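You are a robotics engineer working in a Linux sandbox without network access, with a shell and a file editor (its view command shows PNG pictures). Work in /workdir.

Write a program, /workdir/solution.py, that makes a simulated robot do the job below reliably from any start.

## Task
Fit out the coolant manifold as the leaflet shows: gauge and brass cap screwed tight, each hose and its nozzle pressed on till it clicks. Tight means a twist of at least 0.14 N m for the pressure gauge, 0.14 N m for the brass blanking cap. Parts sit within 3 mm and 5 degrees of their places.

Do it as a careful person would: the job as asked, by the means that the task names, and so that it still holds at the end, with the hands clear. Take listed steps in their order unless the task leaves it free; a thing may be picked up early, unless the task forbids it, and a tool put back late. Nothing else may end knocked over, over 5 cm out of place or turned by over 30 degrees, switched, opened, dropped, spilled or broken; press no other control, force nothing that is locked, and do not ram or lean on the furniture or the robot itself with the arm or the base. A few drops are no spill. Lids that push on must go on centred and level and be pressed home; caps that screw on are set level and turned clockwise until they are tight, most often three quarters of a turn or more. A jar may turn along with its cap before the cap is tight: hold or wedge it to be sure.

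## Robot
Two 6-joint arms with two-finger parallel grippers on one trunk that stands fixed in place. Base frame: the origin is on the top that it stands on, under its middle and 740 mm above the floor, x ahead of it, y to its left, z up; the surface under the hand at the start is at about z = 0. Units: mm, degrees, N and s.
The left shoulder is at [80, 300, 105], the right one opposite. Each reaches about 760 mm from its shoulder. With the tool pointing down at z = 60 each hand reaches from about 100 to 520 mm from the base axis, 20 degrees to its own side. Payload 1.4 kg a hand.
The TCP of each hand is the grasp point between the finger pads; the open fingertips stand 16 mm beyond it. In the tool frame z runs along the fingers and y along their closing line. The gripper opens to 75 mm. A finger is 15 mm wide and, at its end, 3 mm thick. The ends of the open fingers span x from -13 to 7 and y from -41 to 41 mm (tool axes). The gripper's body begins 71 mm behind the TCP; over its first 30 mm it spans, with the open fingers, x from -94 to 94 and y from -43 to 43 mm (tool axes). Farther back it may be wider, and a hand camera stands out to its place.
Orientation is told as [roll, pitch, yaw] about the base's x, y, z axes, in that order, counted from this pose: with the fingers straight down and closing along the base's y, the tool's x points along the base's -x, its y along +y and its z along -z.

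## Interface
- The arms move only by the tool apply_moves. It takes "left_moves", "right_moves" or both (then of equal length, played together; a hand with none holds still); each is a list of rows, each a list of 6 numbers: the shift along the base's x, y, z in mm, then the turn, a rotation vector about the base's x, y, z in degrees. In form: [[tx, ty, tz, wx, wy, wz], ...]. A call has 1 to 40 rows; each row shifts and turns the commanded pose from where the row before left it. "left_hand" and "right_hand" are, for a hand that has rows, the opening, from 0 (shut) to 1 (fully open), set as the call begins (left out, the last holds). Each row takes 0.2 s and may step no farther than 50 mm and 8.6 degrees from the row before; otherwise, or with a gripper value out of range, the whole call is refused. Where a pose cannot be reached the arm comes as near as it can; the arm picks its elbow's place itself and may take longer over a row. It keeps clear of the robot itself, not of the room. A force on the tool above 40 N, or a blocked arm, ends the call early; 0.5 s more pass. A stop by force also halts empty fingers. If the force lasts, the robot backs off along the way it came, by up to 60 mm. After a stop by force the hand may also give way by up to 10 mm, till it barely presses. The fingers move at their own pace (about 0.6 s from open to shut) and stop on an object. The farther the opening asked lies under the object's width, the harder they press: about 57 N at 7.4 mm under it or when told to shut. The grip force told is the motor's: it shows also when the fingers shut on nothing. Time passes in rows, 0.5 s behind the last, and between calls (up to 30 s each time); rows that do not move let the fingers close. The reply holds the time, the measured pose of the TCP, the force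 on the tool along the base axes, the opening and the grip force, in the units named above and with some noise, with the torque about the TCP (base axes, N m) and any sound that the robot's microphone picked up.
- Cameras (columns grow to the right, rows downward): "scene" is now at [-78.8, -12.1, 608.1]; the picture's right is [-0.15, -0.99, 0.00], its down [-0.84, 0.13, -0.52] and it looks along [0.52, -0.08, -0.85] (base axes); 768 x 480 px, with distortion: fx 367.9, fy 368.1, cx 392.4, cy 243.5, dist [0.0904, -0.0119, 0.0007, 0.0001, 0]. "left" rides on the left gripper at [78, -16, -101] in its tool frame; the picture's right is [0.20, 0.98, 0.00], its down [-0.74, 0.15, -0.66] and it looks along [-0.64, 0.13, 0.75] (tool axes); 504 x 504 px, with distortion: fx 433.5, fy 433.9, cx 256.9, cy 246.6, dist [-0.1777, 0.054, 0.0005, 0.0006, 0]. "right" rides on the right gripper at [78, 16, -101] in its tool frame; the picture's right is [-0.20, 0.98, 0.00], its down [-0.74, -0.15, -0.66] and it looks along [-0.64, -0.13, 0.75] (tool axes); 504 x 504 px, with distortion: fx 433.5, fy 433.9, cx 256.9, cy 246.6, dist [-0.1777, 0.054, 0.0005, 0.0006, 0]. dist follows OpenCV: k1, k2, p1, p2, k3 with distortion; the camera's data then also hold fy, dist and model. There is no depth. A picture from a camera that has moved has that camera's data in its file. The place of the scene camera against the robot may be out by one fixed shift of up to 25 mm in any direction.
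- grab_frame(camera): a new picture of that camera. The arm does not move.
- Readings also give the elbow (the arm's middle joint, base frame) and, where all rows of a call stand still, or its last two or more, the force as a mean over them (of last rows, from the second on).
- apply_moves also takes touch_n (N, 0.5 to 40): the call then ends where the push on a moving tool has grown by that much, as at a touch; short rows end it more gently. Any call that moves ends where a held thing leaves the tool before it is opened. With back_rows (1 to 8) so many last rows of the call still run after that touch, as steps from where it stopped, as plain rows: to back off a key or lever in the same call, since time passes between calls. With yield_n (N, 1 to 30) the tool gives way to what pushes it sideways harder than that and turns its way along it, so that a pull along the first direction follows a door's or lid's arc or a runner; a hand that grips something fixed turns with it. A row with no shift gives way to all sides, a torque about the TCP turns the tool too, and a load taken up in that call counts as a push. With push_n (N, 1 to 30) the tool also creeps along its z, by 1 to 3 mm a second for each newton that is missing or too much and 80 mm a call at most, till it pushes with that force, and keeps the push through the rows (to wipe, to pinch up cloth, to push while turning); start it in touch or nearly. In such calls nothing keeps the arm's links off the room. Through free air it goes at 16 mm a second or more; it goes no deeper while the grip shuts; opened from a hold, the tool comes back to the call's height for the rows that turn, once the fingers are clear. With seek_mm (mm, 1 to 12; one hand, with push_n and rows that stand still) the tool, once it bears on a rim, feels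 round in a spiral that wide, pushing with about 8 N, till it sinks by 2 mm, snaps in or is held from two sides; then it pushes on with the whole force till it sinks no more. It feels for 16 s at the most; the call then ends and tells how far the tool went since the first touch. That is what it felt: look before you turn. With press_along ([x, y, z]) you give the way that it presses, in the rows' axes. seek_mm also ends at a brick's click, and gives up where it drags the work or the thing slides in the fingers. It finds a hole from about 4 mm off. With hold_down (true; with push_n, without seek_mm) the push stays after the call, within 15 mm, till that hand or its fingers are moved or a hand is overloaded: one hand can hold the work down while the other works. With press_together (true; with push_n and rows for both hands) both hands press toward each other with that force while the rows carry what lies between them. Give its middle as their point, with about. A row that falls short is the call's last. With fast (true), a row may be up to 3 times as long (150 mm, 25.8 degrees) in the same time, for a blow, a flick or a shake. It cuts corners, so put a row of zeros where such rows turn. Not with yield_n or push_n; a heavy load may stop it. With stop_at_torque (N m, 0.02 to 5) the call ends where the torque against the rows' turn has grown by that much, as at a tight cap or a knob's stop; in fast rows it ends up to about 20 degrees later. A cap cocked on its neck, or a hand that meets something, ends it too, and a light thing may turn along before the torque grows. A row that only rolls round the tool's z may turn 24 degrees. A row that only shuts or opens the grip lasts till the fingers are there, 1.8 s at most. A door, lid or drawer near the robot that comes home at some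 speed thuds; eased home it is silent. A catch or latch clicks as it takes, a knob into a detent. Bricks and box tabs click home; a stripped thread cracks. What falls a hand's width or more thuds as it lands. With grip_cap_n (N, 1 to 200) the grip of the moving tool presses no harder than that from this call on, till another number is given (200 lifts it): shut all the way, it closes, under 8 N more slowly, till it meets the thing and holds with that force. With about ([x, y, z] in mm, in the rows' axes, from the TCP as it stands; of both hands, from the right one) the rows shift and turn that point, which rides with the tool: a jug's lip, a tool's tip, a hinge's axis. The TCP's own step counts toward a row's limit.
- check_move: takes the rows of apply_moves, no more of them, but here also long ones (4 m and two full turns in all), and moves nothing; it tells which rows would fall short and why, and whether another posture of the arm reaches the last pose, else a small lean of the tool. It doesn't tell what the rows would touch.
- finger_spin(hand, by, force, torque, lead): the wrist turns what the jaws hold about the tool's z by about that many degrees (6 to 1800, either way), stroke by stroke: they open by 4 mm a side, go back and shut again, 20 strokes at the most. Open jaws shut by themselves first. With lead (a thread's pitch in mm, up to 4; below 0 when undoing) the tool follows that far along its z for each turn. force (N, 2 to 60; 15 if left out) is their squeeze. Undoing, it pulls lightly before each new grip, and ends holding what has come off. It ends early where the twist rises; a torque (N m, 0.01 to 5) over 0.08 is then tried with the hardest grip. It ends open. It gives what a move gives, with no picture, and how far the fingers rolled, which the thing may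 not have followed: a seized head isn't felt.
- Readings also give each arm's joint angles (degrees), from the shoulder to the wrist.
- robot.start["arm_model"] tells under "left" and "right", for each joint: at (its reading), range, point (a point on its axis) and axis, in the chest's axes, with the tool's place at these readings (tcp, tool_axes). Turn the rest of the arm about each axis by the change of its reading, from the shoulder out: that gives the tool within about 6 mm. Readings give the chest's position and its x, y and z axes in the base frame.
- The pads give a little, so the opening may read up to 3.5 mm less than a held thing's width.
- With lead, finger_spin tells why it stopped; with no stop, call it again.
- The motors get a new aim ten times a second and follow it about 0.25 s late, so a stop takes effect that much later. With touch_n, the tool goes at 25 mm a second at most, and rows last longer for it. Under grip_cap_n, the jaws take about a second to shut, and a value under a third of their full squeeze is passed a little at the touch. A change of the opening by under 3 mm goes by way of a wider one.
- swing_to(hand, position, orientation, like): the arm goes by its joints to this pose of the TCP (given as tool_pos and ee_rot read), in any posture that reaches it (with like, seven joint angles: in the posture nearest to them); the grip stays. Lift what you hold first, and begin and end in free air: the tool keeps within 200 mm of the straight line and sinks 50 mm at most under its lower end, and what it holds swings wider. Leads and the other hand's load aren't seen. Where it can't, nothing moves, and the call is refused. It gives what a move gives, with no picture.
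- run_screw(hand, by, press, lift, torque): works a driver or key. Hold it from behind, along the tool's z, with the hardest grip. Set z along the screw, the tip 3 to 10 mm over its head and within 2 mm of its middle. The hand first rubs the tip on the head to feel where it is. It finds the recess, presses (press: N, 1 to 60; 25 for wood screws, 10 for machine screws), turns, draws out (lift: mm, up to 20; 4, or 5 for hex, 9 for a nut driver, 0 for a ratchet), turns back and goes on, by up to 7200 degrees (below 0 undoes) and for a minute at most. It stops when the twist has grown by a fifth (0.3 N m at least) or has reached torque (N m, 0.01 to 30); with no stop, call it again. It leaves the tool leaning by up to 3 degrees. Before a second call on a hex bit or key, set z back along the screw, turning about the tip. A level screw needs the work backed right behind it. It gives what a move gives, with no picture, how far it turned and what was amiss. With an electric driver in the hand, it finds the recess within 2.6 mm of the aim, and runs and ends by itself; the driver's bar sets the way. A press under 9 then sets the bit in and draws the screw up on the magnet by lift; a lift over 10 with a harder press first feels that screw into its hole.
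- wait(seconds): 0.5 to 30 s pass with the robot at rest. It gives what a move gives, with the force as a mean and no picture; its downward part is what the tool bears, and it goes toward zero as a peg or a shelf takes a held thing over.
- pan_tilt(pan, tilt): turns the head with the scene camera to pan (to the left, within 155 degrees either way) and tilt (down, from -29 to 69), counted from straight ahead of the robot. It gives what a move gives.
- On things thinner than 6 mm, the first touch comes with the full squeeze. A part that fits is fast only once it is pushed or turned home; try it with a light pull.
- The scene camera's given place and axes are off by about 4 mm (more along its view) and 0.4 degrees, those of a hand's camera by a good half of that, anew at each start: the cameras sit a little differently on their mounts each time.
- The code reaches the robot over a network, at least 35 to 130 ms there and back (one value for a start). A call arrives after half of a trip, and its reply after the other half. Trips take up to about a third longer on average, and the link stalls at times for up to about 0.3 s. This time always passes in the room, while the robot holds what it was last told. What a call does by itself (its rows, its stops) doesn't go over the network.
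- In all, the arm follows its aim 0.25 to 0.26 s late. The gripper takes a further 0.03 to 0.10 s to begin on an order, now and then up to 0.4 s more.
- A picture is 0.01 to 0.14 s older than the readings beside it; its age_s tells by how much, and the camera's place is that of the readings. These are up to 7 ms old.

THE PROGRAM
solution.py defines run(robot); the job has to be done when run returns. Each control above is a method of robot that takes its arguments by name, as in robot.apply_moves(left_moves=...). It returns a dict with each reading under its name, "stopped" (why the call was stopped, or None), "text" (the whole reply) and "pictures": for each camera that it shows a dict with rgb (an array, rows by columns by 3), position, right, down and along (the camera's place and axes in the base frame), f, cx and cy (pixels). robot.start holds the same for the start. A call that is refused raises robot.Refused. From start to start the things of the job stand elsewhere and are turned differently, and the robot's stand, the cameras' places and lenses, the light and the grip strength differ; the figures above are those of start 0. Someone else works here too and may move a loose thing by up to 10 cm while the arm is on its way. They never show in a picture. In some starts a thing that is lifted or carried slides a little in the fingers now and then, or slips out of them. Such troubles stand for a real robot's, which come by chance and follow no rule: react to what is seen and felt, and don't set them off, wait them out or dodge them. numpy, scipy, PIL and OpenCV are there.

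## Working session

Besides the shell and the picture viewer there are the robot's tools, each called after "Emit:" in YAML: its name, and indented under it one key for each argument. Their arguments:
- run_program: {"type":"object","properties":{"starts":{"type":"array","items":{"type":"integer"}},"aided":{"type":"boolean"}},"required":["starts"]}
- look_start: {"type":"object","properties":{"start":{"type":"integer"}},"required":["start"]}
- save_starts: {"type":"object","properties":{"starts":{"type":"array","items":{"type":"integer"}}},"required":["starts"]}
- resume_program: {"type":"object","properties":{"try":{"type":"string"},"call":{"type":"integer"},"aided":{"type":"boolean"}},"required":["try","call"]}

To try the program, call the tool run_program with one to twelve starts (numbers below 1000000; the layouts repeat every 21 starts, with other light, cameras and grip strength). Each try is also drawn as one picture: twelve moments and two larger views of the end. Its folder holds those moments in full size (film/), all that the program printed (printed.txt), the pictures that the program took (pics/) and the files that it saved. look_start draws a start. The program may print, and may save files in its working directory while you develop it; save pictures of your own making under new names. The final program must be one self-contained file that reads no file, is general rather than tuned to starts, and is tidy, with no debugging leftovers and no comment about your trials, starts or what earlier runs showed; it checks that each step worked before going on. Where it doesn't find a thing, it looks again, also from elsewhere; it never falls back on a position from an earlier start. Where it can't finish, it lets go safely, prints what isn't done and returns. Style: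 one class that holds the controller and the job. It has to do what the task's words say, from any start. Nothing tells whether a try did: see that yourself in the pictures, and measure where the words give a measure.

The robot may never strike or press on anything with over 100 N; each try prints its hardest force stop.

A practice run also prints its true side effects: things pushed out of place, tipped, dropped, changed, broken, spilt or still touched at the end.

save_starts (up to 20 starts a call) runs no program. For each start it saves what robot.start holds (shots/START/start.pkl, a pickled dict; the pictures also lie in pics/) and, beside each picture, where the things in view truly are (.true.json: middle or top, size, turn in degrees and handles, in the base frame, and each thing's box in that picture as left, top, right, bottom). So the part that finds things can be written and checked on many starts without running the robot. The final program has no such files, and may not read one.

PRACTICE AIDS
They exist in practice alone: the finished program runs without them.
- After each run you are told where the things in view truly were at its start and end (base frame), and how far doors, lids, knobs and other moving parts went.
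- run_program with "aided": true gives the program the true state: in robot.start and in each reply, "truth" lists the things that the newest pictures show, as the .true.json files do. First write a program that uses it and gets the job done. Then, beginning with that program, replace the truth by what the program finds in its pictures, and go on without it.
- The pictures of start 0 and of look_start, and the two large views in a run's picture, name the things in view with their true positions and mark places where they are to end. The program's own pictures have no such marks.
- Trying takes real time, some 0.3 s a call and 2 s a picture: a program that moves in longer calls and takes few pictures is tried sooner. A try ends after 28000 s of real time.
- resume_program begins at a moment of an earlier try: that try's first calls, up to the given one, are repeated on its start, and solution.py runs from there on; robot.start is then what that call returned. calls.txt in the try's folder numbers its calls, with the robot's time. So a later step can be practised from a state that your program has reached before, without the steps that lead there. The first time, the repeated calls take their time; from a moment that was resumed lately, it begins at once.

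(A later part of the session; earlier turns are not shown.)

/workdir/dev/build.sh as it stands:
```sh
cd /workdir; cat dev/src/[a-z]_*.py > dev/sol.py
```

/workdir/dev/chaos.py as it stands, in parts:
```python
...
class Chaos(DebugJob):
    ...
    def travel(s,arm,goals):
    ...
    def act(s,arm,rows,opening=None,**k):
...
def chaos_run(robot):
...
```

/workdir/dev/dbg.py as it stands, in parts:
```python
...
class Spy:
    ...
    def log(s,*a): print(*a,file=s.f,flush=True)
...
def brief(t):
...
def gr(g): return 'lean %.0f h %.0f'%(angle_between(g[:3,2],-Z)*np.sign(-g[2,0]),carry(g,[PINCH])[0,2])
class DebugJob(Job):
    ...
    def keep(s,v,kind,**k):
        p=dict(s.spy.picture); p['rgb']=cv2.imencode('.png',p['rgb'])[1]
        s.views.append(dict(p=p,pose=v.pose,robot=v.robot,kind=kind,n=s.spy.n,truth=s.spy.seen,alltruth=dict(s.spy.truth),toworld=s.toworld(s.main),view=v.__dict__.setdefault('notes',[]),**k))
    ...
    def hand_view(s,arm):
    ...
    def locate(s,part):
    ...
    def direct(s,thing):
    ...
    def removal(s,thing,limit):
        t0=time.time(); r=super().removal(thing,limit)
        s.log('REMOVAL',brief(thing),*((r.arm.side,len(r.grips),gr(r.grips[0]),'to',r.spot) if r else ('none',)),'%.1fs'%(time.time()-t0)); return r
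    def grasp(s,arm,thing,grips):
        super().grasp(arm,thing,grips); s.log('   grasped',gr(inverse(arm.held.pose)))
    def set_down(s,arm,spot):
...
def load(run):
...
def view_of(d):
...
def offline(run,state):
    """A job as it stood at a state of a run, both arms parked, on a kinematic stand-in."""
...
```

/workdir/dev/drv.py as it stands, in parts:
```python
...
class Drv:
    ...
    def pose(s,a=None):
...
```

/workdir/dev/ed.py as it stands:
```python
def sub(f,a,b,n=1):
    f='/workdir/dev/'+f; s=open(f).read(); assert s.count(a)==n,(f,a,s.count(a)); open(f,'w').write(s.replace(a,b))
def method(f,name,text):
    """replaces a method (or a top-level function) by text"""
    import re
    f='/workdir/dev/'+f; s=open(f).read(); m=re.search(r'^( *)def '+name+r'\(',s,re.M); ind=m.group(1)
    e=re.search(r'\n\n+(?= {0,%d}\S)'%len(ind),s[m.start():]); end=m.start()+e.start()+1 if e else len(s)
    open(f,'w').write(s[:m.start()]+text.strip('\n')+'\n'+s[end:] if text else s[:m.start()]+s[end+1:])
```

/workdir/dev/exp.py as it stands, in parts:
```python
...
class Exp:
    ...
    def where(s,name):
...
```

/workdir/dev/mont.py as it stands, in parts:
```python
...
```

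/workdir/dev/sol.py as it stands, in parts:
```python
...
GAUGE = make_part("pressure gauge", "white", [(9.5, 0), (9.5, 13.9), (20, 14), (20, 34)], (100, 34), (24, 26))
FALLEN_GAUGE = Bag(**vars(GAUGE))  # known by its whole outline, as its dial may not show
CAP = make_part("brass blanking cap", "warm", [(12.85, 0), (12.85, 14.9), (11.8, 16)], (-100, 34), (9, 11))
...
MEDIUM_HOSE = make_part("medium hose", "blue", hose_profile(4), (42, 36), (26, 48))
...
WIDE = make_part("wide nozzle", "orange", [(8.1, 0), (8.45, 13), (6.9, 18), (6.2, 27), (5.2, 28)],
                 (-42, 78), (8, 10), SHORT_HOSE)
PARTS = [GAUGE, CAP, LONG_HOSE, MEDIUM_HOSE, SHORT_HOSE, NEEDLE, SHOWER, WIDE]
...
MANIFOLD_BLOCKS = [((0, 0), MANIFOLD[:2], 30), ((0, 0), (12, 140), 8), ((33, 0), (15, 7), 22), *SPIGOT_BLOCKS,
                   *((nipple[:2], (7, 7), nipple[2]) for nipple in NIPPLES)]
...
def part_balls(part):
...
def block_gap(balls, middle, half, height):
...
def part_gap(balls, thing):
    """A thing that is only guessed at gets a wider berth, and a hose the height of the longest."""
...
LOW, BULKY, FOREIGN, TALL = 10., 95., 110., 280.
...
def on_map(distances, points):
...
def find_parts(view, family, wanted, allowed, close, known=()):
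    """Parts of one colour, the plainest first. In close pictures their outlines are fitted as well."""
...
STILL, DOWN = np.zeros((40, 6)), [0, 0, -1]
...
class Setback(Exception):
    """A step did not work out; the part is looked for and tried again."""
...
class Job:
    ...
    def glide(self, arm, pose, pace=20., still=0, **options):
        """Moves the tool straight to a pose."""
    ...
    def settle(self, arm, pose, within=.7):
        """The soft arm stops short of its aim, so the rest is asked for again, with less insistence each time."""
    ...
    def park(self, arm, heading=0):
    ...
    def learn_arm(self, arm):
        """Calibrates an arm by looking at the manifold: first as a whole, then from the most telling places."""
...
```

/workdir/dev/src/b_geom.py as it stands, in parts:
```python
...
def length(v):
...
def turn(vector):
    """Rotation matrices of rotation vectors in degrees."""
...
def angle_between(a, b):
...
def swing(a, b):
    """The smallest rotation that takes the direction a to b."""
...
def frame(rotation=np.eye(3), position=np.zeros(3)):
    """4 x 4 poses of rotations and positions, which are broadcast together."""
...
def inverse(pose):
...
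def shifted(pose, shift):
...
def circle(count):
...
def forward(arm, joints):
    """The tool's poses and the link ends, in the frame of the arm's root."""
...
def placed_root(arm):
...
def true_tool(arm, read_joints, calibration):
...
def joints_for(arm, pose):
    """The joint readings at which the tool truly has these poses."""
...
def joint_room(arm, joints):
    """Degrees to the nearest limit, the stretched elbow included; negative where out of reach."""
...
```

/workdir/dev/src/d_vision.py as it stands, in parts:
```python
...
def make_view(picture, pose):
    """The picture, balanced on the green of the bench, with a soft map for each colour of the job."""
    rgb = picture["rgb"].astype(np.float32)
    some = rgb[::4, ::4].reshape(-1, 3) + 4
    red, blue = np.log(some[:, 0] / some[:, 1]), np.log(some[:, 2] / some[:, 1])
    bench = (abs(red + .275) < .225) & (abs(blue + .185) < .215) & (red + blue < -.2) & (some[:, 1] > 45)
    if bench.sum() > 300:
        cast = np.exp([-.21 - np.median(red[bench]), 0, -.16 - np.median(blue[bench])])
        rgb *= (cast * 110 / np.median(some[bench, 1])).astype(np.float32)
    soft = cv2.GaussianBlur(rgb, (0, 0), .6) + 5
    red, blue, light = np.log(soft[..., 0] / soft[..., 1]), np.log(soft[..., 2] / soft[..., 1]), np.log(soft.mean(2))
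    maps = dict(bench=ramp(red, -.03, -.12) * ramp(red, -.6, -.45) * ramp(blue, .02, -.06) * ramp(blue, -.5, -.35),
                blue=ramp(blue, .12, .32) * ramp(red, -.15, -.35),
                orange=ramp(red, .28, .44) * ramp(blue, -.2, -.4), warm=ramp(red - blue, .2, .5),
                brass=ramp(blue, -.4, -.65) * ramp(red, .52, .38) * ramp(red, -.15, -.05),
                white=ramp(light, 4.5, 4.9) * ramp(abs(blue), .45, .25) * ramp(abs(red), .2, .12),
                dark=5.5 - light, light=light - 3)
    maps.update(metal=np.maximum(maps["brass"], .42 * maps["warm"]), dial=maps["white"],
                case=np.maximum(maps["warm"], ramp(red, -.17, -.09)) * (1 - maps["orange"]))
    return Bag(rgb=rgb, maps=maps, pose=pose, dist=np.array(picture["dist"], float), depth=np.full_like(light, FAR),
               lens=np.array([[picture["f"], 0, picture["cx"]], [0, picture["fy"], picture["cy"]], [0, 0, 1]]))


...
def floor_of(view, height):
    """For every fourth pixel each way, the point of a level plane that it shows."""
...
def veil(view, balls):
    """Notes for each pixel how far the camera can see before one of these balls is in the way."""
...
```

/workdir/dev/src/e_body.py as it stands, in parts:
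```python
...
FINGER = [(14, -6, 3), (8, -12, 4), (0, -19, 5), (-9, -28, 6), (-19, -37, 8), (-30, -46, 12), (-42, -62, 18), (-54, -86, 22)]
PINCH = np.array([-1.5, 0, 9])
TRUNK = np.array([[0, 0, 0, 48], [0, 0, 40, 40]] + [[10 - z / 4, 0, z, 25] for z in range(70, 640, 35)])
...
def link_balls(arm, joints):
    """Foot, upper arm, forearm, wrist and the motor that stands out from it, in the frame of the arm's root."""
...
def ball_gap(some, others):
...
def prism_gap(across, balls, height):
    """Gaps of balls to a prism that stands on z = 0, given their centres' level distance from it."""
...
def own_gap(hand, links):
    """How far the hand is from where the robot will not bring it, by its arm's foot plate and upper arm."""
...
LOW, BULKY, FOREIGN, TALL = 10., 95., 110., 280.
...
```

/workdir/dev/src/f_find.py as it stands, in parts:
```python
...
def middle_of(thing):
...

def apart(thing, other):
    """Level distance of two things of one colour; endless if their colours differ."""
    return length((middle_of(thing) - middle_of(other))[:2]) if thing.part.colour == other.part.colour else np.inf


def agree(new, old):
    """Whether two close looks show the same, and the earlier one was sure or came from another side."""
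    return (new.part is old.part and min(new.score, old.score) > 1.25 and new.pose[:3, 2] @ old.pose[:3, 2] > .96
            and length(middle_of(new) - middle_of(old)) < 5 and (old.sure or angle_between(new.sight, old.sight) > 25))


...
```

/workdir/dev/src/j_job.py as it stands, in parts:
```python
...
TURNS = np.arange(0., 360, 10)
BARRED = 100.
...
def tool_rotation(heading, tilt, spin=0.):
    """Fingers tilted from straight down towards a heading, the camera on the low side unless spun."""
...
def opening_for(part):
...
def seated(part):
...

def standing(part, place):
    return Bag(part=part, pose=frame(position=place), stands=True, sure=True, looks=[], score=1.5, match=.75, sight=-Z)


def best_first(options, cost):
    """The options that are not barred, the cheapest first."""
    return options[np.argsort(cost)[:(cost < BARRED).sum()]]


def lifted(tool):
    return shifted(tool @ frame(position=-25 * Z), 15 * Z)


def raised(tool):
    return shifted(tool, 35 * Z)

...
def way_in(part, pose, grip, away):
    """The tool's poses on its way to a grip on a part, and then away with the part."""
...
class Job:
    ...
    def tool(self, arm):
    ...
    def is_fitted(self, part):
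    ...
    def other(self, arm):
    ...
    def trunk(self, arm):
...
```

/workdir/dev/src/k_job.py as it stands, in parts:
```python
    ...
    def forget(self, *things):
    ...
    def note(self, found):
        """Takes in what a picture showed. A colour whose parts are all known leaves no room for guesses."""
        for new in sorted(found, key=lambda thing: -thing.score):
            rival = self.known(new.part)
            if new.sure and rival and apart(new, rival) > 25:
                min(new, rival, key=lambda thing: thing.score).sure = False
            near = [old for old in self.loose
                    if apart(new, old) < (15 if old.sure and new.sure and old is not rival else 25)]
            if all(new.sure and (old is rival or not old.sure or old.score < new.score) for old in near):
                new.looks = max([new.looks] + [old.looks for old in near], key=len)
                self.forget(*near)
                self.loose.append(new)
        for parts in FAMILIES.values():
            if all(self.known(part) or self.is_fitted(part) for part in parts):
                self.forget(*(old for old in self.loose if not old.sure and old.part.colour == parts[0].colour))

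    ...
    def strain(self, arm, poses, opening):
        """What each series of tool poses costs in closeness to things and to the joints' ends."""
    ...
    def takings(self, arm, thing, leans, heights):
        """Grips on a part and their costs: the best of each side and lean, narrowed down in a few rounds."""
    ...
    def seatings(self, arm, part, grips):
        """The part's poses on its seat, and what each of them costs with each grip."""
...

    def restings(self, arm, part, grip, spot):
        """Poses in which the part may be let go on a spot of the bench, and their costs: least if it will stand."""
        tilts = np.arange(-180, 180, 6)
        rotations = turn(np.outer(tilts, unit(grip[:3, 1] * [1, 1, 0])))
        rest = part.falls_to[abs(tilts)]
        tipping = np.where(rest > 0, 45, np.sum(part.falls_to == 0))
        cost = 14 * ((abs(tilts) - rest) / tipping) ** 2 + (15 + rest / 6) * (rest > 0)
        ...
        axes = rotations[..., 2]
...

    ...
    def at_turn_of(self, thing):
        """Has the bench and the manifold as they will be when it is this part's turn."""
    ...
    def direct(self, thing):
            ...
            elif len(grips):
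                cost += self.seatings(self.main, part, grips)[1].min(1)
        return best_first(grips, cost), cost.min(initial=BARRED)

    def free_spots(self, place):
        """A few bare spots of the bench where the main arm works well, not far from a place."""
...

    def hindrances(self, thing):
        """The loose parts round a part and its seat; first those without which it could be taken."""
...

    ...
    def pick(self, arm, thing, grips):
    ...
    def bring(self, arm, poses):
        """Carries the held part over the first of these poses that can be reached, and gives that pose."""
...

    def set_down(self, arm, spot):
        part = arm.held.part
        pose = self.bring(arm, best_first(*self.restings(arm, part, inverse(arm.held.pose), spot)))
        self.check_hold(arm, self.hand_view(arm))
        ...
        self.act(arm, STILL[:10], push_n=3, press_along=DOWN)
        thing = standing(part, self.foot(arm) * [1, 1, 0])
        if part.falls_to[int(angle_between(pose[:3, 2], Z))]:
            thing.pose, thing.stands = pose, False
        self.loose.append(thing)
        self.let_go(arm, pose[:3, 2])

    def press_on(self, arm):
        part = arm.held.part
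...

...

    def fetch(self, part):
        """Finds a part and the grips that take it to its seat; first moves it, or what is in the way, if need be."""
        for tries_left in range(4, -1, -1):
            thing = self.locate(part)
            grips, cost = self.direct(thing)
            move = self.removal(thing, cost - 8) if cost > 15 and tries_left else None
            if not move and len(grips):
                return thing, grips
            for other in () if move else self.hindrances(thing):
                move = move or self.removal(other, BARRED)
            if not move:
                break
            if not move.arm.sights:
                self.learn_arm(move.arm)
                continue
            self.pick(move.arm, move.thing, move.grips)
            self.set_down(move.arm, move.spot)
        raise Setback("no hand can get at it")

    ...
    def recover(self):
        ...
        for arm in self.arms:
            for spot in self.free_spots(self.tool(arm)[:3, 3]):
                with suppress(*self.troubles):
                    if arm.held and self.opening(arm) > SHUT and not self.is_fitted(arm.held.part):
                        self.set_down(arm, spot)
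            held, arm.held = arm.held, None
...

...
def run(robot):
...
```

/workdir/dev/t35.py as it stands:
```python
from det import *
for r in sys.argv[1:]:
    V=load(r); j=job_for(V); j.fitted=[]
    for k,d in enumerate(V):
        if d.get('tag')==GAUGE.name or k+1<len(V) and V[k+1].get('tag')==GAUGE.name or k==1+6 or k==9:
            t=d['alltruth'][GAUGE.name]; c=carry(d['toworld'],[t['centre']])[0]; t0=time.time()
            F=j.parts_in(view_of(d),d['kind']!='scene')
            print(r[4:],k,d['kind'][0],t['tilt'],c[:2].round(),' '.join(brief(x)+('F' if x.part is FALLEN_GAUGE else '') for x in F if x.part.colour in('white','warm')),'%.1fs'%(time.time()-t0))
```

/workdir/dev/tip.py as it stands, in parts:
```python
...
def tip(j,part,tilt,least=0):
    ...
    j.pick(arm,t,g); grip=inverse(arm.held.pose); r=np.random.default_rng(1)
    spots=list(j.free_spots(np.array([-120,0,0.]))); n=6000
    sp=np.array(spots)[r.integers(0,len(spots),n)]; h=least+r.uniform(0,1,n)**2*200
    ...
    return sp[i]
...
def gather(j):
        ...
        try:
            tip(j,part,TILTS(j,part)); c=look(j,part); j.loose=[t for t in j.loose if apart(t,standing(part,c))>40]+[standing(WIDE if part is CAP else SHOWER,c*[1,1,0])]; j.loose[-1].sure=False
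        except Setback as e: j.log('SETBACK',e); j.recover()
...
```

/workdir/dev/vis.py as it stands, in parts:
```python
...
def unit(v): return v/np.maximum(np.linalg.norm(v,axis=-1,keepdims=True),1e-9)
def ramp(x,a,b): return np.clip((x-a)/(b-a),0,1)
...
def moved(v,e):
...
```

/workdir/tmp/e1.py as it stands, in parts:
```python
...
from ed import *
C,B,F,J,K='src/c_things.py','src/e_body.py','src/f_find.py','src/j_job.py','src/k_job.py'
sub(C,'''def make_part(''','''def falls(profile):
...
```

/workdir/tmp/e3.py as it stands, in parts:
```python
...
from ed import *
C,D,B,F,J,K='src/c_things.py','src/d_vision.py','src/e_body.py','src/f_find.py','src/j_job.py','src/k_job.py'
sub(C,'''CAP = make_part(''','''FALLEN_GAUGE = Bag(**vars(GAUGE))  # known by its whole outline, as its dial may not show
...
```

```bash
cd /workdir/dev; cp -r src /workdir/tmp/src_035; python3 - <<'EOF'
from ed import *
sub('src/d_vision.py','''case=np.maximum(maps["warm"], ramp(red, -.17, -.09)) * (1 - maps["orange"]))''',
 '''case=np.max([maps["warm"], ramp(red, -.17, -.09), ramp(light, 3.8, 3.5)], 0) * (1 - maps["orange"]))''')
EOF
sh build.sh; python3 t35.py 036_start3 036_start4 036_start5 | cut -c1-150; ls ../runs/030_* -d
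```

```text
start3 7 s 0 [ -93. -131.] pres(-102,-127|0.9) pres~180(-85,507|0.9)F pres~89(-109,32|0.6)F pres~180(-86,580|0.9)F bras(-105,35|0.8) 1.6s
start3 9 r 0 [ -93. -130.] pres~59(127,73|1.1)F 3.2s
start3 15 s 180 [-150. -335.] pres~180(-155,-337|0.9)F pres~180(-85,507|0.9)F pres~89(-106,38|0.6)F pres~180(-86,580|0.9)F bras(-105,35|0.8) bras~89(-
start3 16 r 180 [-150. -335.] PRES~179(-154,-335|1.7)F pres~50(-96,-220|0.8)F bras~80(-139,-334|1.4) 1.0s
start3 17 r 180 [-150. -335.] PRES~179(-155,-333|1.6)F BRAS~146(-145,-328|1.4) 1.3s
start3 18 r 180 [-150. -335.] PRES~179(-158,-334|1.6)F BRAS~149(-167,-334|1.5) 1.7s
start3 19 r 180 [-150. -335.] pres~94(-75,-224|1.0)F PRES~179(-159,-336|1.6)F bras~80(-173,-345|1.4) 1.2s
start3 20 r 180 [-150. -335.] PRES~179(-156,-338|1.7)F bras~84(-150,-354|1.5) 1.3s
start4 7 s 0 [156. 290.] pres(165,289|0.8) bras(120,-71|0.8) bras(97,412|0.6) 2.3s
start4 9 r 0 [102. 240.] pres~52(44,225|0.7)F pres~91(70,328|0.9)F 2.6s
start4 18 s 90 [-264. -302.] bras(120,-71|0.8) bras(97,412|0.6) 2.2s
start4 19 r 90 [-264. -302.] pres~90(-248,-302|1.7)F PRES~89(-249,-303|1.3)F 1.1s
start4 20 r 90 [-264. -302.] pres~52(-255,-306|0.7)F bras~77(-238,-308|1.1) 1.1s
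start4 21 r 90 [-264. -302.] bras~85(-247,-302|1.4) 1.1s
start4 22 r 90 [-264. -302.] pres~95(-249,-303|1.2)F bras~35(-251,-311|1.4) 1.2s
start4 23 r 90 [-264. -302.] pres~90(-250,-305|1.8)F PRES~90(-250,-307|1.4)F 1.0s
start5 7 s 0 [-219.  171.] pres(-203,172|0.7) pres~180(-86,508|0.9)F pres~89(-172,116|0.6)F pres~180(-88,581|0.9)F pres~180(-87,656|0.9)F bras(-172,11
start5 9 r 0 [-219.  171.] pres~58(113,63|1.1)F 3.4s
start5 13 s 180 [-199. -291.] pres~180(-86,508|0.9)F pres~89(-174,117|0.6)F pres~180(-88,581|0.9)F pres~180(-87,656|0.9)F bras(-172,112|0.8) bras~89(-
start5 14 r 180 [-199. -291.] PRES~179(-177,-293|1.6)F bras~82(-161,-291|1.4) 1.2s
start5 15 r 180 [-199. -291.] PRES~179(-180,-291|1.6)F bras~80(-177,-287|1.0) 1.2s
start5 16 r 180 [-199. -291.] PRES~179(-180,-292|1.6)F bras~85(-183,-290|0.9) 1.0s
start5 17 r 180 [-199. -291.] PRES~179(-180,-294|1.4)F BRAS~147(-188,-302|1.6) 1.1s
start5 18 r 180 [-199. -291.] PRES~179(-179,-294|1.8)F bras~82(-173,-305|1.4) 1.2s
../runs/030_start0
../runs/030_start1
../runs/030_start11
../runs/030_start16
../runs/030_start3
../runs/030_start9
```

```bash
cd /workdir/dev; cat > t46.py <<'EOF'
from det import *
D=[(load(r),ks,c) for r,ks,c in (('036_start3',range(16,21),(-156,-335,17)),('036_start4',range(19,24),(-250,-303,20)),('036_start5',range(14,19),(-179,-292,17)))]
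def variants(v):
    soft=cv2.GaussianBlur(v.rgb,(0,0),.6)+5; red=np.log(soft[...,0]/soft[...,1]); light=np.log(soft.mean(2)); m=v.maps
    old=np.maximum(m['warm'],ramp(red,-.17,-.09)); no=1-m['orange']
    small=cv2.resize(light,None,fx=1/8,fy=1/8,interpolation=cv2.INTER_AREA); b=cv2.resize(m['bench']*ramp(red,-.14,-.19)*np.exp(light-4.5),small.shape[::-1],interpolation=cv2.INTER_AREA)
    loc=cv2.resize(cv2.GaussianBlur(small*b,(0,0),3)/(cv2.GaussianBlur(b,(0,0),3)+1e-6),light.shape[::-1])
    return dict(old=old*no,a=np.maximum(old,ramp(light,3.8,3.5))*no,b=np.maximum(old,ramp(light,3.6,3.3))*no,c=np.maximum(old,ramp(light,3.5,3.25))*no,
        d=np.maximum(old,ramp(light-loc,-.35,-.7))*no,e=np.maximum(old,ramp(light-loc,-.5,-.8))*no,f=np.maximum(old,ramp(light-loc,-.35,-.7)))
out={}
for V,ks,c in D:
    for k in ks:
        v=view_of(V[k]); veil(v,v.robot); allowed=length(floor_of(v,15)-c)<50
        for n,m in variants(v).items():
            v.maps['case']=m.astype(np.float32); F=find_parts(v,'case',[FALLEN_GAUGE],allowed,True); t=max(F,key=lambda t:t.score,default=None)
            out.setdefault(n,[]).append('%3d:%.2f'%(angle_between(t.pose[:3,2],Z),t.score) if t else '   -    ')
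for n in out: print('%4s'%n,*out[n])
EOF
python3 t46.py
```

```text
 old 179:1.25 179:1.23 179:1.40 179:1.18 179:1.18  90:1.52  91:1.44  89:1.27  94:1.29  91:1.17 179:1.16 179:1.88 179:1.73 179:1.19 179:1.27
   a 179:1.68 179:1.60 179:1.58 179:1.56 179:1.72  89:1.33  51:0.72    -      95:1.22  90:1.40 179:1.63 179:1.56 179:1.63 179:1.44 179:1.77
   b 179:1.63 179:1.60 179:1.64 179:1.60 179:1.68  89:1.45  90:1.35 179:0.93 100:1.19  90:1.44 179:1.55 179:1.67 179:1.65 179:1.51 179:1.70
   c 179:1.56 179:1.54 179:1.66 179:1.62 179:1.62  89:1.49  89:1.38  89:1.35 106:1.19  90:1.41 179:1.49 179:1.77 179:1.67 179:1.53 179:1.63
   d 179:1.71 179:1.50 179:1.52 179:1.53 179:1.72  89:1.45  89:1.32  89:1.29  94:1.05  91:1.18 179:1.64 179:1.52 179:1.53 179:1.49 179:1.78
   e 179:1.72 179:1.63 179:1.58 179:1.64 179:1.72  89:1.47  90:1.36  89:1.28  96:1.18  90:1.40 179:1.66 179:1.66 179:1.63 179:1.53 179:1.79
   f 179:1.73 179:1.53 179:1.54 179:1.55 179:1.73  89:1.45  89:1.32  89:1.29  94:1.05  91:1.18 179:1.67 179:1.52 179:1.53 179:1.54 179:1.83
```

```bash
cd /workdir/dev; python3 - <<'EOF'
from ed import *
sub('src/d_vision.py','ramp(light, 3.8, 3.5)','ramp(light, 3.5, 3.25)')
sub('src/f_find.py','''def agree(new, old):''','''def is_nut(thing, others):
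    """Whether what looks like the cap is just the brass nut of the fallen gauge."""
    return thing.part is CAP and any(other.sure and other.part is FALLEN_GAUGE
                                     and length((middle_of(thing) - middle_of(other))[:2]) < 30 for other in others)


def agree(new, old):''')
sub('src/k_job.py','''                self.loose.append(new)
        for parts''','''                self.loose.append(new)
        self.forget(*(thing for thing in self.loose if is_nut(thing, self.loose)))
        for parts''')
method('src/j_job.py','standing','''
def standing(part, place):
    return Bag(part=part, pose=frame(position=place), stands=True, sure=True, looks=[], score=1.5, match=.75, sight=-Z)


def resting_pose(part, rotation, spot):
    """The part turned like this, touching the bench, with its middle over a spot."""
    axis = rotation[..., 2]
    foot = part.foot[angle_between(axis, Z).round().astype(int)]
    return frame(rotation, spot - axis * [1, 1, 0] * part.height / 2 + foot[..., None] * Z)


def lying(part, pose):
    return Bag(**{**vars(standing(part, Z)), "pose": pose, "stands": False})
''')
method('src/k_job.py','restings','''
    def restings(self, arm, part, grip, berth):
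        """Poses in which the part may be let go on a berth, and their costs: least if it will stand."""
        tilts = np.arange(-180, 180, 6)
        rotations = turn(np.outer(tilts, unit(grip[:3, 1] * [1, 1, 0])))
        rest = part.falls_to[abs(tilts)]
        tipping = np.where(rest > 0, 45, np.sum(part.falls_to == 0))
        cost = 14 * ((abs(tilts) - rest) / tipping) ** 2 + berth.detour * (rest > 0) + 30 * (rest > 170)
        usable = ((rotations @ grip[:3, 2])[:, 2] < -.33) & (part.falls_to[(abs(tilts) * 1.15).clip(max=180).astype(int)] == rest)
        chosen = best_first(np.arange(len(tilts)), cost + BARRED * ~usable)[:6]
        poses = resting_pose(part, turn(np.outer(TURNS[::2], Z)) @ rotations[chosen, None], berth.spot)
        askew = (1 - unit(poses[..., :3, 2] * [1, 1, 0]) @ berth.along) * (rest[chosen, None] > 0)
        cost = cost[chosen, None] + 25 * askew + self.strain(arm, way_in(part, poses, grip, raised), opening_for(part))
        return poses.reshape(-1, 4, 4), cost.ravel()
''')
sub('src/k_job.py','''                cost += self.seatings(self.main, part, grips)[1].min(1)
''','''                cost += self.seatings(self.main, part, grips)[1].min(1) + 45 * (thing.pose[2, 2] < .9)
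''')
method('src/k_job.py','free_spots','''
    def berths(self, place):
        """A few bare spots where the main arm works well, not far from a place, and how a part is best laid there."""
        spots = self.random.uniform([-300, -350, 0], [200, 350, 0], (2000, 3))
        outward = (spots - self.main.stand[:3, 3]) * [1, 1, 0]
        room = np.min([on_map(self.clutter[LOW], spots), on_map(self.clutter[BULKY], spots) - 60,
                       on_map(self.clutter[TALL], spots) - 90, length(np.maximum(abs(spots) - [60, 145, 0], 0)),
                       length(spots - self.trunk(self.main)[0, :3]) - 130,
                       *(length((spots - middle_of(other))[:, :2]) - 25 for other in self.loose)], 0)
        cost = 300 * ramp(room, 70, 30) + 3 * np.maximum(abs(length(outward) - 270) - 80, 0) + length(spots - place) / 3
        cost += 1e4 * (room < 25)
        for _ in range(4):
            best = cost.argmin()
            cost += 1e4 * (length(spots - spots[best]) < 60)
            yield Bag(spot=spots[best], along=unit(np.cross(Z, outward[best])), onward=0, detour=30)
''')
method('src/k_job.py','removal','''
    def shift(self, arm, thing, berths):
        """The arm's cheapest way to put a part on one of these berths, with the cost of going on from there."""
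        part, best = thing.part, Bag(cost=np.inf)
        holds = {"blue": [(part.hold[0], part.height - 14)], "orange": [part.hold, (part.height - 9, part.height - 4)]}
        for heights in holds.get(part.colour, [part.hold]):
            grips, cost = self.takings(arm, thing, (-180, 180) if thing.pose[2, 2] < .9 else (-60, 66), heights)
            for berth in berths if len(grips) else ():
                total = cost[:16] + [self.restings(arm, part, grip, berth)[1].min(initial=BARRED) for grip in grips[:16]]
                if total.min() + berth.onward < best.cost - 3:
                    best = Bag(arm=arm, thing=thing, grips=best_first(grips[:16], total), berth=berth,
                               cost=total.min() + berth.onward)
        return best

    def lay_for_standing(self, part, berth, berths):
        """The berth with the better way round to lay a part on it, and what it then costs to stand it up elsewhere."""
        others, ways = [Bag(**{**vars(other), "detour": BARRED}) for other in berths if other is not berth], []
        for along in (berth.along, -berth.along):
            thing = lying(part, resting_pose(part, swing(X, along) @ turn(part.falls_to[90] * Y), berth.spot))
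            with self.at_turn_of(thing):
                cost = self.shift(self.main, thing, others).cost
            ways.append(Bag(spot=berth.spot, along=along, onward=0, detour=12 + min(cost, 50)))
        return min(ways, key=lambda way: way.detour)

    def removal(self, thing, limit):
        """A way to put a part on a handier spot that costs less than the limit; or None.

        A fallen part that cannot be stood up at once is first laid so that it can.
        """
        berths, best = list(self.berths(middle_of(thing))), None
        for berth in berths:
            berth.onward, berth.detour = self.direct(standing(thing.part, berth.spot))[1], BARRED
        choices = [berths]
        for lay in (False, True):
            if lay:
                choices = [self.lay_for_standing(thing.part, berth, berths) for berth in berths]
            for arm in (self.main, self.other(self.main)):
                move = self.shift(arm, thing, choices if lay else berths)
                if move.cost < limit:
                    best, limit = move, move.cost - 18
            if limit < 20:
                break
        return best
''')
sub('src/k_job.py','''    def set_down(self, arm, spot):
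        part = arm.held.part
        pose = self.bring(arm, best_first(*self.restings(arm, part, inverse(arm.held.pose), spot)))''','''    def set_down(self, arm, berth):
        part = arm.held.part
        pose = self.bring(arm, best_first(*self.restings(arm, part, inverse(arm.held.pose), berth)))''')
sub('src/k_job.py','''        thing = standing(part, self.foot(arm) * [1, 1, 0])
        if part.falls_to[int(angle_between(pose[:3, 2], Z))]:
            thing.pose, thing.stands = pose, False
        self.loose.append(thing)
''','''        lies = part.falls_to[int(angle_between(pose[:3, 2], Z))]
        self.loose.append(lying(part, pose) if lies else standing(part, self.foot(arm) * [1, 1, 0]))
''')
sub('src/k_job.py','self.set_down(move.arm, move.spot)','self.set_down(move.arm, move.berth)')
sub('src/k_job.py','''            for spot in self.free_spots(self.tool(arm)[:3, 3]):''','''            for berth in self.berths(self.tool(arm)[:3, 3]):''')
sub('src/k_job.py','''                        self.set_down(arm, spot)''','''                        self.set_down(arm, berth)''')
sub('dbg.py',"gr(r.grips[0]),'to',r.spot)","gr(r.grips[0]),'to',r.berth.spot,'cost %.0f detour %.0f'%(r.cost,r.berth.detour))")
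EOF
sed -i 's/list(j.free_spots(np.array(\[-120,0,0.\])))/[b.spot for b in j.berths(np.array([-120,0,0.]))]/' tip.py
sh build.sh; for s in 42 44 45 51 53 57; do awk -v s=$s '/^STATE/{st=$2} /^REMOVAL [A-Z]*~/{print s,st,$2,$3,$4,$5,$6}' ../runs/035_start$s/log.txt | awk '!seen[substr($3,1,4)]++' ; done
```

```text
42 st1153.pkl MEDI~91(36,123|1.8) none 12.0s  
42 st1211.pkl PRES~179(-72,103|1.6) right 16 lean -137
44 st47.pkl PRES~179(136,161|1.3) right 7 lean 148
44 st326.pkl BRAS~179(146,-41|1.8) right 1 lean 146
44 st557.pkl LONG~90(-80,4|1.8) right 10 lean -77
44 st734.pkl MEDI~90(-79,75|1.8) right 8 lean 106
45 st793.pkl WIDE~98(-35,-154|1.9) right 16 lean 112
45 st985.pkl NEED~101(-120,-66|1.7) right 6 lean -101
51 st257.pkl LONG~85(73,174|1.7) right 9 lean 114
51 st386.pkl SHOR~91(-59,-156|1.8) none 17.7s  
51 st822.pkl WIDE~100(163,-132|1.9) none 11.3s  
53 st717.pkl LONG~91(76,90|1.8) left 6 lean -90
53 st871.pkl SHOR~90(121,75|1.8) left 2 lean 125
57 st224.pkl PRES~179(-63,148|1.3) right 16 lean -134
57 st1076.pkl NEED~104(-19,145|1.8) right 1 lean 92
```

```bash
cd /workdir/dev; python3 - <<'EOF'
from ed import *
method('src/k_job.py','removal','''
    def removal(self, thing, limit):
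        """A way to put a part on a handier spot that costs less than the limit; or None.

        A part that cannot be stood there at once is first laid so that it can be stood up next.
        """
        berths, best = list(self.berths(middle_of(thing))), None
        for berth in berths:
            berth.onward, berth.detour = self.direct(standing(thing.part, berth.spot))[1], BARRED
        for lay in (False, True):
            if lay and limit > (20 if thing.pose[2, 2] < .9 else 60):
                berths = [self.lay_for_standing(thing.part, berth, berths) for berth in berths]
            elif lay:
                break
            for arm in (self.main, self.other(self.main)):
                move = self.shift(arm, thing, berths)
                if move.cost < limit:
                    best, limit = move, move.cost - 18
        return best
''')
EOF
sh build.sh; cat > t47.py <<'EOF'
"""synthetic drops: plans the chain of moves offline"""
from dbg import *
import glob
def stage(run,part):
    L=open(f'/workdir/runs/{run}/log.txt').read().split('\n')
    i=[i for i,l in enumerate(L) if l=='==== LOCATE '+part.name][-1]; return L[i+1].split()[1][:-4]
def drop(j,part,r):
    j.loose=[t for t in j.loose if t.part.name!=part.name and t.sure]
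    while 1:
        c=np.r_[r.normal(0,80),r.normal(part.seat[1]*.5,130),0]; tilts=[t for t in np.flatnonzero(np.bincount(part.falls_to)>25) if t]
        t=lying(FALLEN_GAUGE if part is GAUGE else part,resting_pose(part,turn(r.uniform(0,360)*Z)@turn(r.choice(tilts)*Y),c)); b=moved(t.pose,part_balls(part))
        t.stands=t.pose[2,2]<-.99
        if min([block_gap(b,*k) for k in MANIFOLD_BLOCKS]+[part_gap(b,o) for o in j.loose])>0 and min(on_map(j.clutter[h],b[None]).min() for h in (LOW,TALL))>8 and on_map(j.clutter[BULKY],b[None]).min()>-5 and length((b[:,:3]-j.main.stand[:3,3])[:,:2]).min()>80: break
    j.loose.append(t); return t
def chain(j,t):
    out=[]; part=t.part
    for left in range(4,-1,-1):
        g,c=j.direct(t); m=j.removal(t,c-8) if c>15 and left else None
        if not m and len(g): return out+['direct %.0f %s'%(c,gr(g[0])[5:])],True
        if not m:
            for o in j.hindrances(t): m=m or j.removal(o,BARRED)
        if not m and hasattr(j,'sweeps'):
            P,S=j.sweeps(t)
            if len(P):
                t.pose=shifted(t.pose,S[0]); out.append('rake %s'%S[0][:2].round()); continue
        if not m: return out+['STUCK'],False
        j.forget(m.thing); p=m.thing.part; pose=best_first(*j.restings(m.arm,p,m.grips[0],m.berth))[0]; rest=p.falls_to[int(angle_between(pose[:3,2],Z))]
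        h=unit(pose[:3,2]*[1,1,0]); new=lying(p,resting_pose(p,swing(X,h)@turn(rest*Y),m.berth.spot)) if rest else standing(GAUGE if p is FALLEN_GAUGE else p,m.berth.spot)
        j.loose.append(new); out.append('%s%s %s>%d(%.0f)'%(m.arm.side[0],'' if m.thing is t else p.name[:4],gr(m.grips[0]).split()[1],rest,m.cost))
        if m.thing is t: t=new
    return out+['OUT'],False
if __name__=='__main__':
  for seed in range(int(sys.argv[1]),int(sys.argv[2])):
    r=np.random.default_rng(seed); run='034_start%d'%r.choice([21,23,24,25,26,27,28,29,30,31,38]); part=PARTS[seed%8]
    j=offline(run,stage(run,part)); j.log=lambda *a:0; t=drop(j,part,r); s=brief(t); t0=time.time(); ax=t.pose[:2,2]
    print(seed,run[9:],s[:-5]+')','%d'%np.degrees(np.arctan2(ax[1],ax[0])),*chain(j,t)[0],'%.0fs'%(time.time()-t0),flush=True)
EOF
export OMP_NUM_THREADS=1 OPENBLAS_NUM_THREADS=1; (timeout 560 python3 t47.py 0 24 > ../tmp/a.txt 2>&1 &  timeout 560 python3 t47.py 24 48 > ../tmp/b.txt 2>&1; wait); cat ../tmp/a.txt ../tmp/b.txt
```

```text
0 31 PRES~180(-43,97) -141 r -134>90(34) r 51>0(11) direct 1 0 h 26 26s
1 27 BRAS~180(66,-7) -18 r -156>180(75) r 146>90(40) r 55>0(14) direct 1 0 h 11 55s
2 31 LONG~89(78,-40) 155 r -60>0(14) direct 1 34 h 52 11s
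3 30 MEDI~89(-204,75) -150 r -102>90(28) r 60>0(11) direct 2 6 h 48 38s
4 29 SHOR~89(-153,122) 63 l 55>0(7) direct 1 30 h 32 11s
5 29 NEED~103(91,14) 147 STUCK 30s
6 26 SHOW~180(142,-311) 134 r 150>78(32) r 48>0(6) direct 3 18 h 28 50s
7 38 WIDE~99(-36,-150) 1 l 120>99(39) l 65>0(15) direct 4 46 h 13 48s
8 29 PRES~52(-107,-127) -76 r -9>0(6) direct 1 0 h 26 7s
9 26 BRAS~180(19,-265) -80 r 146>90(36) r 60>0(16) direct 1 0 h 11 33s
10 30 LONG~89(-150,-55) -141 r -104>90(28) r 62>0(6) direct 1 33 h 53 34s
11 23 MEDI~89(109,180) 10 r 113>90(29) r 61>0(12) direct 3 56 h 46 29s
12 28 SHOR~89(84,75) 64 r 116>90(37) r 57>0(7) direct 2 42 h 32 33s
13 31 NEED~103(-246,125) 94 l -103>103(72) r -104>103(38) r 71>0(18) direct 3 27 h 13 73s
14 23 SHOW~180(82,-94) -91 r 152>78(33) r 52>0(7) direct 3 18 h 28 52s
24 26 PRES~89(-110,18) -144 r -96>90(51) r -46>0(12) direct 1 0 h 26 25s
25 27 BRAS~180(178,203) -83 l 145>90(45) r 56>0(14) direct 1 0 h 11 29s
26 31 LONG~89(-242,150) -103 r -86>90(38) r 56>0(12) direct 1 33 h 54 31s
27 21 MEDI~89(62,146) 116 r 70>0(16) direct 3 47 h 42 11s
28 29 SHOR~89(-94,32) -77 r -52>0(16) direct 1 31 h 32 27s
29 38 NEED~103(-179,8) 67 l 69>0(20) direct 3 31 h 12 10s
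30 23 SHOW~78(59,-105) -146 r -58>0(21) direct 3 17 h 28 12s
31 28 WIDE~99(142,135) -106 STUCK 35s
32 31 PRES~52(60,47) 116 r -8>0(12) direct 1 0 h 26 6s
33 31 BRAS~89(-45,27) 91 r -87>0(47) direct 1 0 h 11 23s
34 21 LONG~89(58,3) 103 r -76>0(36) direct 1 24 h 46 10s
35 23 MEDI~89(62,171) -19 r 101>90(29) r 61>0(8) direct 2 46 h 45 30s
36 26 SHOR~89(90,-4) -167 rneed 28>0(5) r -61>90(46) r 61>0(8) direct 2 42 h 30 85s
37 23 NEED~103(76,68) -6 r 118>103(45) r 70>0(19) direct 3 27 h 13 36s
38 24 SHOW~180(36,219) 157 r -150>78(43) r 47>0(4) direct 2 18 h 26 69s
39 38 WIDE~99(-94,24) 54 l 103>99(35) l 64>0(16) direct 5 36 h 13 47s
40 28 PRES~180(-86,-48) 21 r 145>90(38) r 52>0(12) direct 1 0 h 26 25s
41 29 BRAS~180(-106,94) -175 r 147>90(47) r 76>0(23) direct 1 0 h 11 34s
42 21 LONG~89(-156,-169) -85 r 65>0(18) direct 1 33 h 53 9s
```

```bash
cd /workdir/dev; python3 - <<'EOF'
from ed import *
sub('src/k_job.py','''    def hindrances(self, thing):''','''    def pushes(self, arm, thing, shift):
        """Series of tool poses in which the shut fingers come down behind a part and shift it, and their costs."""
        part, way, axis = thing.part, unit(shift), thing.pose[:3, 2]
        *angles, gap, height = self.random.uniform([-180, -30, -110, -3, 4], [180, 55, 110, 14, 10], (3000, 5)).T
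        behind = abs(way @ axis) * part.height / 2 + length(np.cross(way, axis)) * part.radius + gap
        tips = middle_of(thing) * [1, 1, 0] - np.outer(behind, way) + np.outer(height, Z)
        steps = np.array([45 * Z, 20 * Z, 0 * Z, shift / 2, shift, shift + 45 * Z])
        poses = frame(tool_rotation(*angles)[:, None], tips[:, None] + steps) @ frame(position=-FINGERTIP * Z)
        likely = np.flatnonzero(joint_room(arm, joints_for(arm, poses[:, 2])) > 3)[:300]
        return poses[likely], self.strain(arm, poses[likely], 0) + abs(gap[likely] - 11) / 2

    def sweep(self, thing):
        """A way to push a part that no hand can grip to where one can, or at least somewhere else; or None."""
        part, best = thing.part, Bag(cost=BARRED, arm=None)
        for shift in np.vstack([45 * circle(8), 100 * circle(8)]):
            trail = moved(shifted(thing.pose, np.outer([.3, .6, 1], shift)), part_balls(part))
            with self.at_turn_of(thing, there=False):
                if np.min(self.things_gaps(trail, trail)[2:] + [on_map(self.clutter[LOW], trail).min(-1) - 10]) < 2:
                    continue
                ways = [(arm, *self.pushes(arm, thing, shift)) for arm in self.arms]
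            arm, poses, cost = min(ways, key=lambda way: way[2].min(initial=BARRED))
            if cost.min(initial=BARRED) < best.cost:
                pushed = lying(part, shifted(thing.pose, shift))
                with self.at_turn_of(pushed):
                    onward = min(self.takings(each, pushed, (-180, 180), part.hold)[1].min(initial=50) for each in self.arms)
                if cost.min() + onward < best.cost:
                    best = Bag(cost=cost.min() + onward, arm=arm, thing=thing, poses=best_first(poses, cost), pushed=pushed)
        return best if best.arm else None

    def hindrances(self, thing):''')
method('src/k_job.py','at_turn_of','''
    def at_turn_of(self, thing, there=True):
        """Has the bench and the manifold as they will be when it is this part's turn."""
        loose, fitted = self.loose, self.fitted
        earlier = list(takewhile(lambda part: part.name != thing.part.name, PARTS))
        self.fitted = fitted + [seated(part) for part in earlier if not self.is_fitted(part)]
        self.loose = [thing] * there + [other for other in loose if not other.sure
                                        or other.part.name != thing.part.name and not self.is_fitted(other.part)]
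        try:
            yield
        finally:
            self.loose, self.fitted = loose, fitted
''')
method('src/j_job.py','gaps','''
    def things_gaps(self, low, high):
        """The gaps to clutter that may be harmless, to the bench, and to each other thing.

        The balls that are only among the high ones are not checked against low things.
        """
        doubtful = [prism_gap(on_map(self.clutter[height], low), low, height) for height in (LOW, FOREIGN)]
        gaps = [np.minimum(*doubtful), (high[..., 2] - high[..., 3]).min(-1)]
        gaps += [prism_gap(on_map(self.clutter[height], high), high, height) for height in (BULKY, TALL)]
        gaps += [np.min([block_gap(low, *block) for block in MANIFOLD_BLOCKS], 0)]
        return gaps + [part_gap(high, thing) for thing in self.loose + self.fitted]

    def gaps(self, arm, joints, hand):
        """For each posture: the gaps to all things, and to the robot itself."""
        links = link_balls(arm, joints).astype(np.float32)
        own = own_gap(moved(forward(arm, joints)[0], hand).astype(np.float32), links)
        hand = moved(true_tool(arm, joints, arm.calibration), hand).astype(np.float32)
        both = np.concatenate([hand, moved(placed_root(arm), links[..., 5:, :]).astype(np.float32)], -2)
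        others = np.vstack([self.trunk(arm), self.links(self.other(arm))]).astype(np.float32)
        return np.stack(self.things_gaps(hand, both) + [own + 8, ball_gap(both[..., ::2, :], others) - 5], -1)
''')
sub('src/e_body.py','PINCH = np.array([-1.5, 0, 9])','FINGERTIP, PINCH = 15.5, np.array([-1.5, 0, 9])')
sub('t47.py','''        if not m and hasattr(j,'sweeps'):
            P,S=j.sweeps(t)
            if len(P):
                t.pose=shifted(t.pose,S[0]); out.append('rake %s'%S[0][:2].round()); continue''','''        if not m:
            t0=time.time(); m=j.sweep(t)
            if m:
                out.append('%s rake %s %.0f %.0fs'%(m.arm.side[0],(m.pushed.pose-t.pose)[:2,3].round(),m.cost,time.time()-t0)); t.pose=m.pushed.pose; continue''')
sub('t47.py','for seed in range(int(sys.argv[1]),int(sys.argv[2])):','for seed in eval(sys.argv[1]):')
EOF
sh build.sh; cat > t48.py <<'EOF'
from t47 import *
for run,st,part in (('035_start42','st1211',MEDIUM_HOSE),('035_start51','st822',WIDE))[int(sys.argv[1]):][:1]:
    n=int(st[2:]); S=sorted(int(os.path.basename(f)[2:-4]) for f in glob.glob(f'/workdir/runs/{run}/st*.pkl')); st='st%d'%[s for s in S if s>=n][run[-1]=='1']
    j=offline(run,st); j.log=lambda *a:0; t=max((t for t in j.loose if t.part is part),key=lambda t:t.score); t.sure=True; print(run,brief(t),[brief(x) for x in j.loose],chain(j,t),flush=True)
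EOF
export OMP_NUM_THREADS=1 OPENBLAS_NUM_THREADS=1; ( (timeout 280 python3 t47.py [5];timeout 280 python3 t48.py 0) > ../tmp/a.txt 2>&1 &  (timeout 280 python3 t47.py [31]; timeout 280 python3 t48.py 1) > ../tmp/b.txt 2>&1; wait); cat ../tmp/a.txt ../tmp/b.txt
```

```text
5 29 NEED~103(91,14) 147 l rake [  0. 100.] 23 9s l -59>0(23) direct 3 22 h 12 52s
035_start42 MEDI~91(35,122|1.5) ['pres~52(-87,504|0.6)', 'pres~52(-89,576|0.6)', 'pres~52(-90,726|0.6)', 'pres~54(128,-66|1.3)', 'pres(67,201|0.8)', 'pres~73(150,96|0.9)', 'pres~45(-74,134|0.9)', 'pres(152,143|0.7)', 'pres~90(67,-188|1.1)', 'pres~83(-274,10|0.7)', 'pres~74(156,-133|1.7)', 'pres~39(-34,-145|1.0)', 'pres(-66,-133|0.9)', 'pres~80(-317,187|1.0)', 'pres~80(-127,-346|1.0)', 'WIDE(-141,-71|1.8)', 'pres~179(-70,104|1.2)', 'pres~45(125,54|1.1)', 'SHOW(-170,99|1.5)', 'NEED(80,-133|1.7)', 'MEDI~91(35,122|1.5)', 'pres~55(162,220|0.9)'] (['l rake [ 32. -32.] 23 4s', 'r -90>90(32)', 'r 61>0(9)', 'direct 3 46 h 46'], True)
31 28 WIDE~99(142,135) -106 r rake [-32.  32.] 9 24s r -61>0(26) direct 4 44 h 13 75s
035_start51 WIDE~100(163,-132|1.9) ['WIDE~100(163,-132|1.9)'] (['r rake [  0. 100.] 50 9s', 'r rake [-71. -71.] 28 6s', 'r -54>0(37)', 'direct 4 34 h 12'], True)
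```

```bash
cd /workdir/dev; python3 - <<'EOF'
from ed import *
method('src/k_job.py','sweep','''
    def sweep(self, thing):
        """A way to push a part that no hand can grip to where one can, or at least nearer; or None."""
        part, best, limit = thing.part, None, BARRED
        for shift in np.vstack([45 * circle(8), 100 * circle(8)]):
            trail = moved(shifted(thing.pose, np.outer([.2, .6, 1], shift)), part_balls(part))
            with self.at_turn_of(thing, there=False):
                if np.min(self.things_gaps(trail, trail)[2:] + [on_map(self.clutter[LOW], trail).min(-1) - 6]) < 1:
                    continue
                ways = [(arm, *self.pushes(arm, thing, shift)) for arm in self.arms]
            arm, poses, cost = min(ways, key=lambda way: way[2].min(initial=BARRED))
            pushed = lying(part, shifted(thing.pose, shift))
            total = cost.min(initial=BARRED) + max(length(middle_of(pushed) - self.main.stand[:3, 3]) - 300, 0) / 12
            if total < limit:
                with self.at_turn_of(pushed):
                    total += min(self.takings(each, pushed, (-180, 180), part.hold)[1].min(initial=45) for each in self.arms)
            if total < limit:
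                best, limit = Bag(do=self.rake, arm=arm, thing=thing, poses=best_first(poses, cost), pushed=pushed), total
        return best
''')
method('src/k_job.py','hindrances','''
    def clearing(self, thing):
        """A move that frees a part which no hand can grip: of a loose part round it or its seat, or a push; or None."""
        loose, ends, ranks = self.loose, np.array([middle_of(thing), thing.part.seat]), []
        for other in loose:
            distance = length(ends - middle_of(other)).min()
            if other.sure and other is not thing and distance < 130:
                self.loose = [it for it in loose if it is not other]
                ranks.append((self.direct(thing)[1] >= BARRED and not self.removal(thing, BARRED), distance, other))
                self.loose = loose
        for doubtful, _, other in sorted(ranks, key=lambda rank: rank[:2]):
            move = None if doubtful and has_fallen(thing) else self.removal(other, BARRED)
            if move:
                return move
        return self.sweep(thing)
''')
sub('src/k_job.py','''                    best = Bag(arm=arm, thing=thing, grips=best_first(grips[:16], total), berth=berth,
                               cost=total.min() + berth.onward)''','''                    best = Bag(do=self.relocate, arm=arm, thing=thing, grips=best_first(grips[:16], total), berth=berth,
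                               cost=total.min() + berth.onward)''')
sub('src/k_job.py','''    def press_on(self, arm):''','''    def relocate(self, move):
        self.pick(move.arm, move.thing, move.grips)
        self.set_down(move.arm, move.berth)

    def rake(self, move):
        arm = move.arm
        self.park(self.other(arm))
        self.act(arm, STILL[:1], 0)
        poses = move.poses[self.travel(arm, joints_for(arm, move.poses))]
        poses = inverse(self.hand_view(arm).drift) @ poses
        self.settle(arm, poses[0], 1.3)
        for pose in poses[2], poses[4]:
            self.glide(arm, pose, 8, touch_n=8)
        self.forget(move.thing)
        self.loose.append(move.pushed)
        self.glide(arm, shifted(self.tool(arm), 45 * Z), 8, 2)

    def press_on(self, arm):''')
method('src/k_job.py','fetch','''
    def fetch(self, part):
        """Finds a part and the grips that take it to its seat; first moves it, or what is in the way, if need be."""
        for tries_left in range(5, -1, -1):
            thing = self.locate(part)
            grips, cost = self.direct(thing)
            move = self.removal(thing, cost - 8) if cost > 15 and tries_left else None
            if not move and len(grips):
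                return thing, grips
            move = move or tries_left and self.clearing(thing)
            if not move:
                break
            if move.arm.sights:
                move.do(move)
            else:
                self.learn_arm(move.arm)
        raise Setback("no hand can get at it")
''')
sub('src/f_find.py','''def apart(thing, other):''','''def has_fallen(thing):
    return thing.pose[2, 2] < .9


def apart(thing, other):''')
sub('src/k_job.py','45 * (thing.pose[2, 2] < .9)','45 * has_fallen(thing)')
sub('src/k_job.py','(-180, 180) if thing.pose[2, 2] < .9 else','(-180, 180) if has_fallen(thing) else')
sub('src/k_job.py','(20 if thing.pose[2, 2] < .9 else 60)','(20 if has_fallen(thing) else 60)')
sub('t47.py','''        if not m:
            for o in j.hindrances(t): m=m or j.removal(o,BARRED)
        if not m:
            t0=time.time(); m=j.sweep(t)
            if m:
                out.append('%s rake %s %.0f %.0fs'%(m.arm.side[0],(m.pushed.pose-t.pose)[:2,3].round(),m.cost,time.time()-t0)); t.pose=m.pushed.pose; continue''','''        m=m or j.clearing(t)
        if m and hasattr(m,'pushed'):
            out.append('%s rake %s'%(m.arm.side[0],(m.pushed.pose-t.pose)[:2,3].round())); t.pose=m.pushed.pose; continue''')
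sub('dbg.py','''    def grasp(s,arm,thing,grips):''','''    def sweep(s,thing):
        t0=time.time(); r=super().sweep(thing)
        s.log('REMOVAL sweep',brief(thing),*((r.arm.side,len(r.poses),'to',middle_of(r.pushed)) if r else ('none',)),'%.1fs'%(time.time()-t0)); return r
    def grasp(s,arm,thing,grips):''')
# keep views.pkl small enough to survive
sub('dbg.py',"p['rgb']=cv2.imencode('.png',p['rgb'])[1]","p['rgb']=cv2.imencode('.jpg',p['rgb'],[1,98,cv2.IMWRITE_JPEG_SAMPLING_FACTOR,cv2.IMWRITE_JPEG_SAMPLING_FACTOR_444])[1]")
EOF
sh build.sh; grep -n "def direct" -A14 src/k_job.py; cat > ../solution.py <<'EOF'
import sys; sys.path.insert(0,'/workdir/dev')
from chaos import *
def run(robot): chaos_run(robot)
EOF
timeout 300 python3 t47.py [5]
```

```text
214:    def direct(self, thing):
215-        """The grips with which the main arm can take a part straight to its seat, and the least cost."""
216-        part = thing.part
217-        if part.threaded and thing.pose[2, 2] < .99:
218-            return [], BARRED
219-        with self.at_turn_of(thing):
220-            grips, cost = self.takings(self.main, thing, (0, 0) if part.threaded else (-85, 85), part.hold)
221-            if len(grips) and part.threaded:
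222-                cost += BARRED * (np.subtract(*self.stroke(self.main, part, grips[0])) < 40)
223-            elif len(grips):
224-                cost += self.seatings(self.main, part, grips)[1].min(1) + 45 * has_fallen(thing)
225-        return best_first(grips, cost), cost.min(initial=BARRED)
226-
227-    def berths(self, place):
228-        """A few bare spots where the main arm works well, not far from a place, and how a part is best laid there."""
5 29 NEED~103(91,14) 147 l rake [  0. 100.] r -61>0(24) direct 3 24 h 12 53s
```

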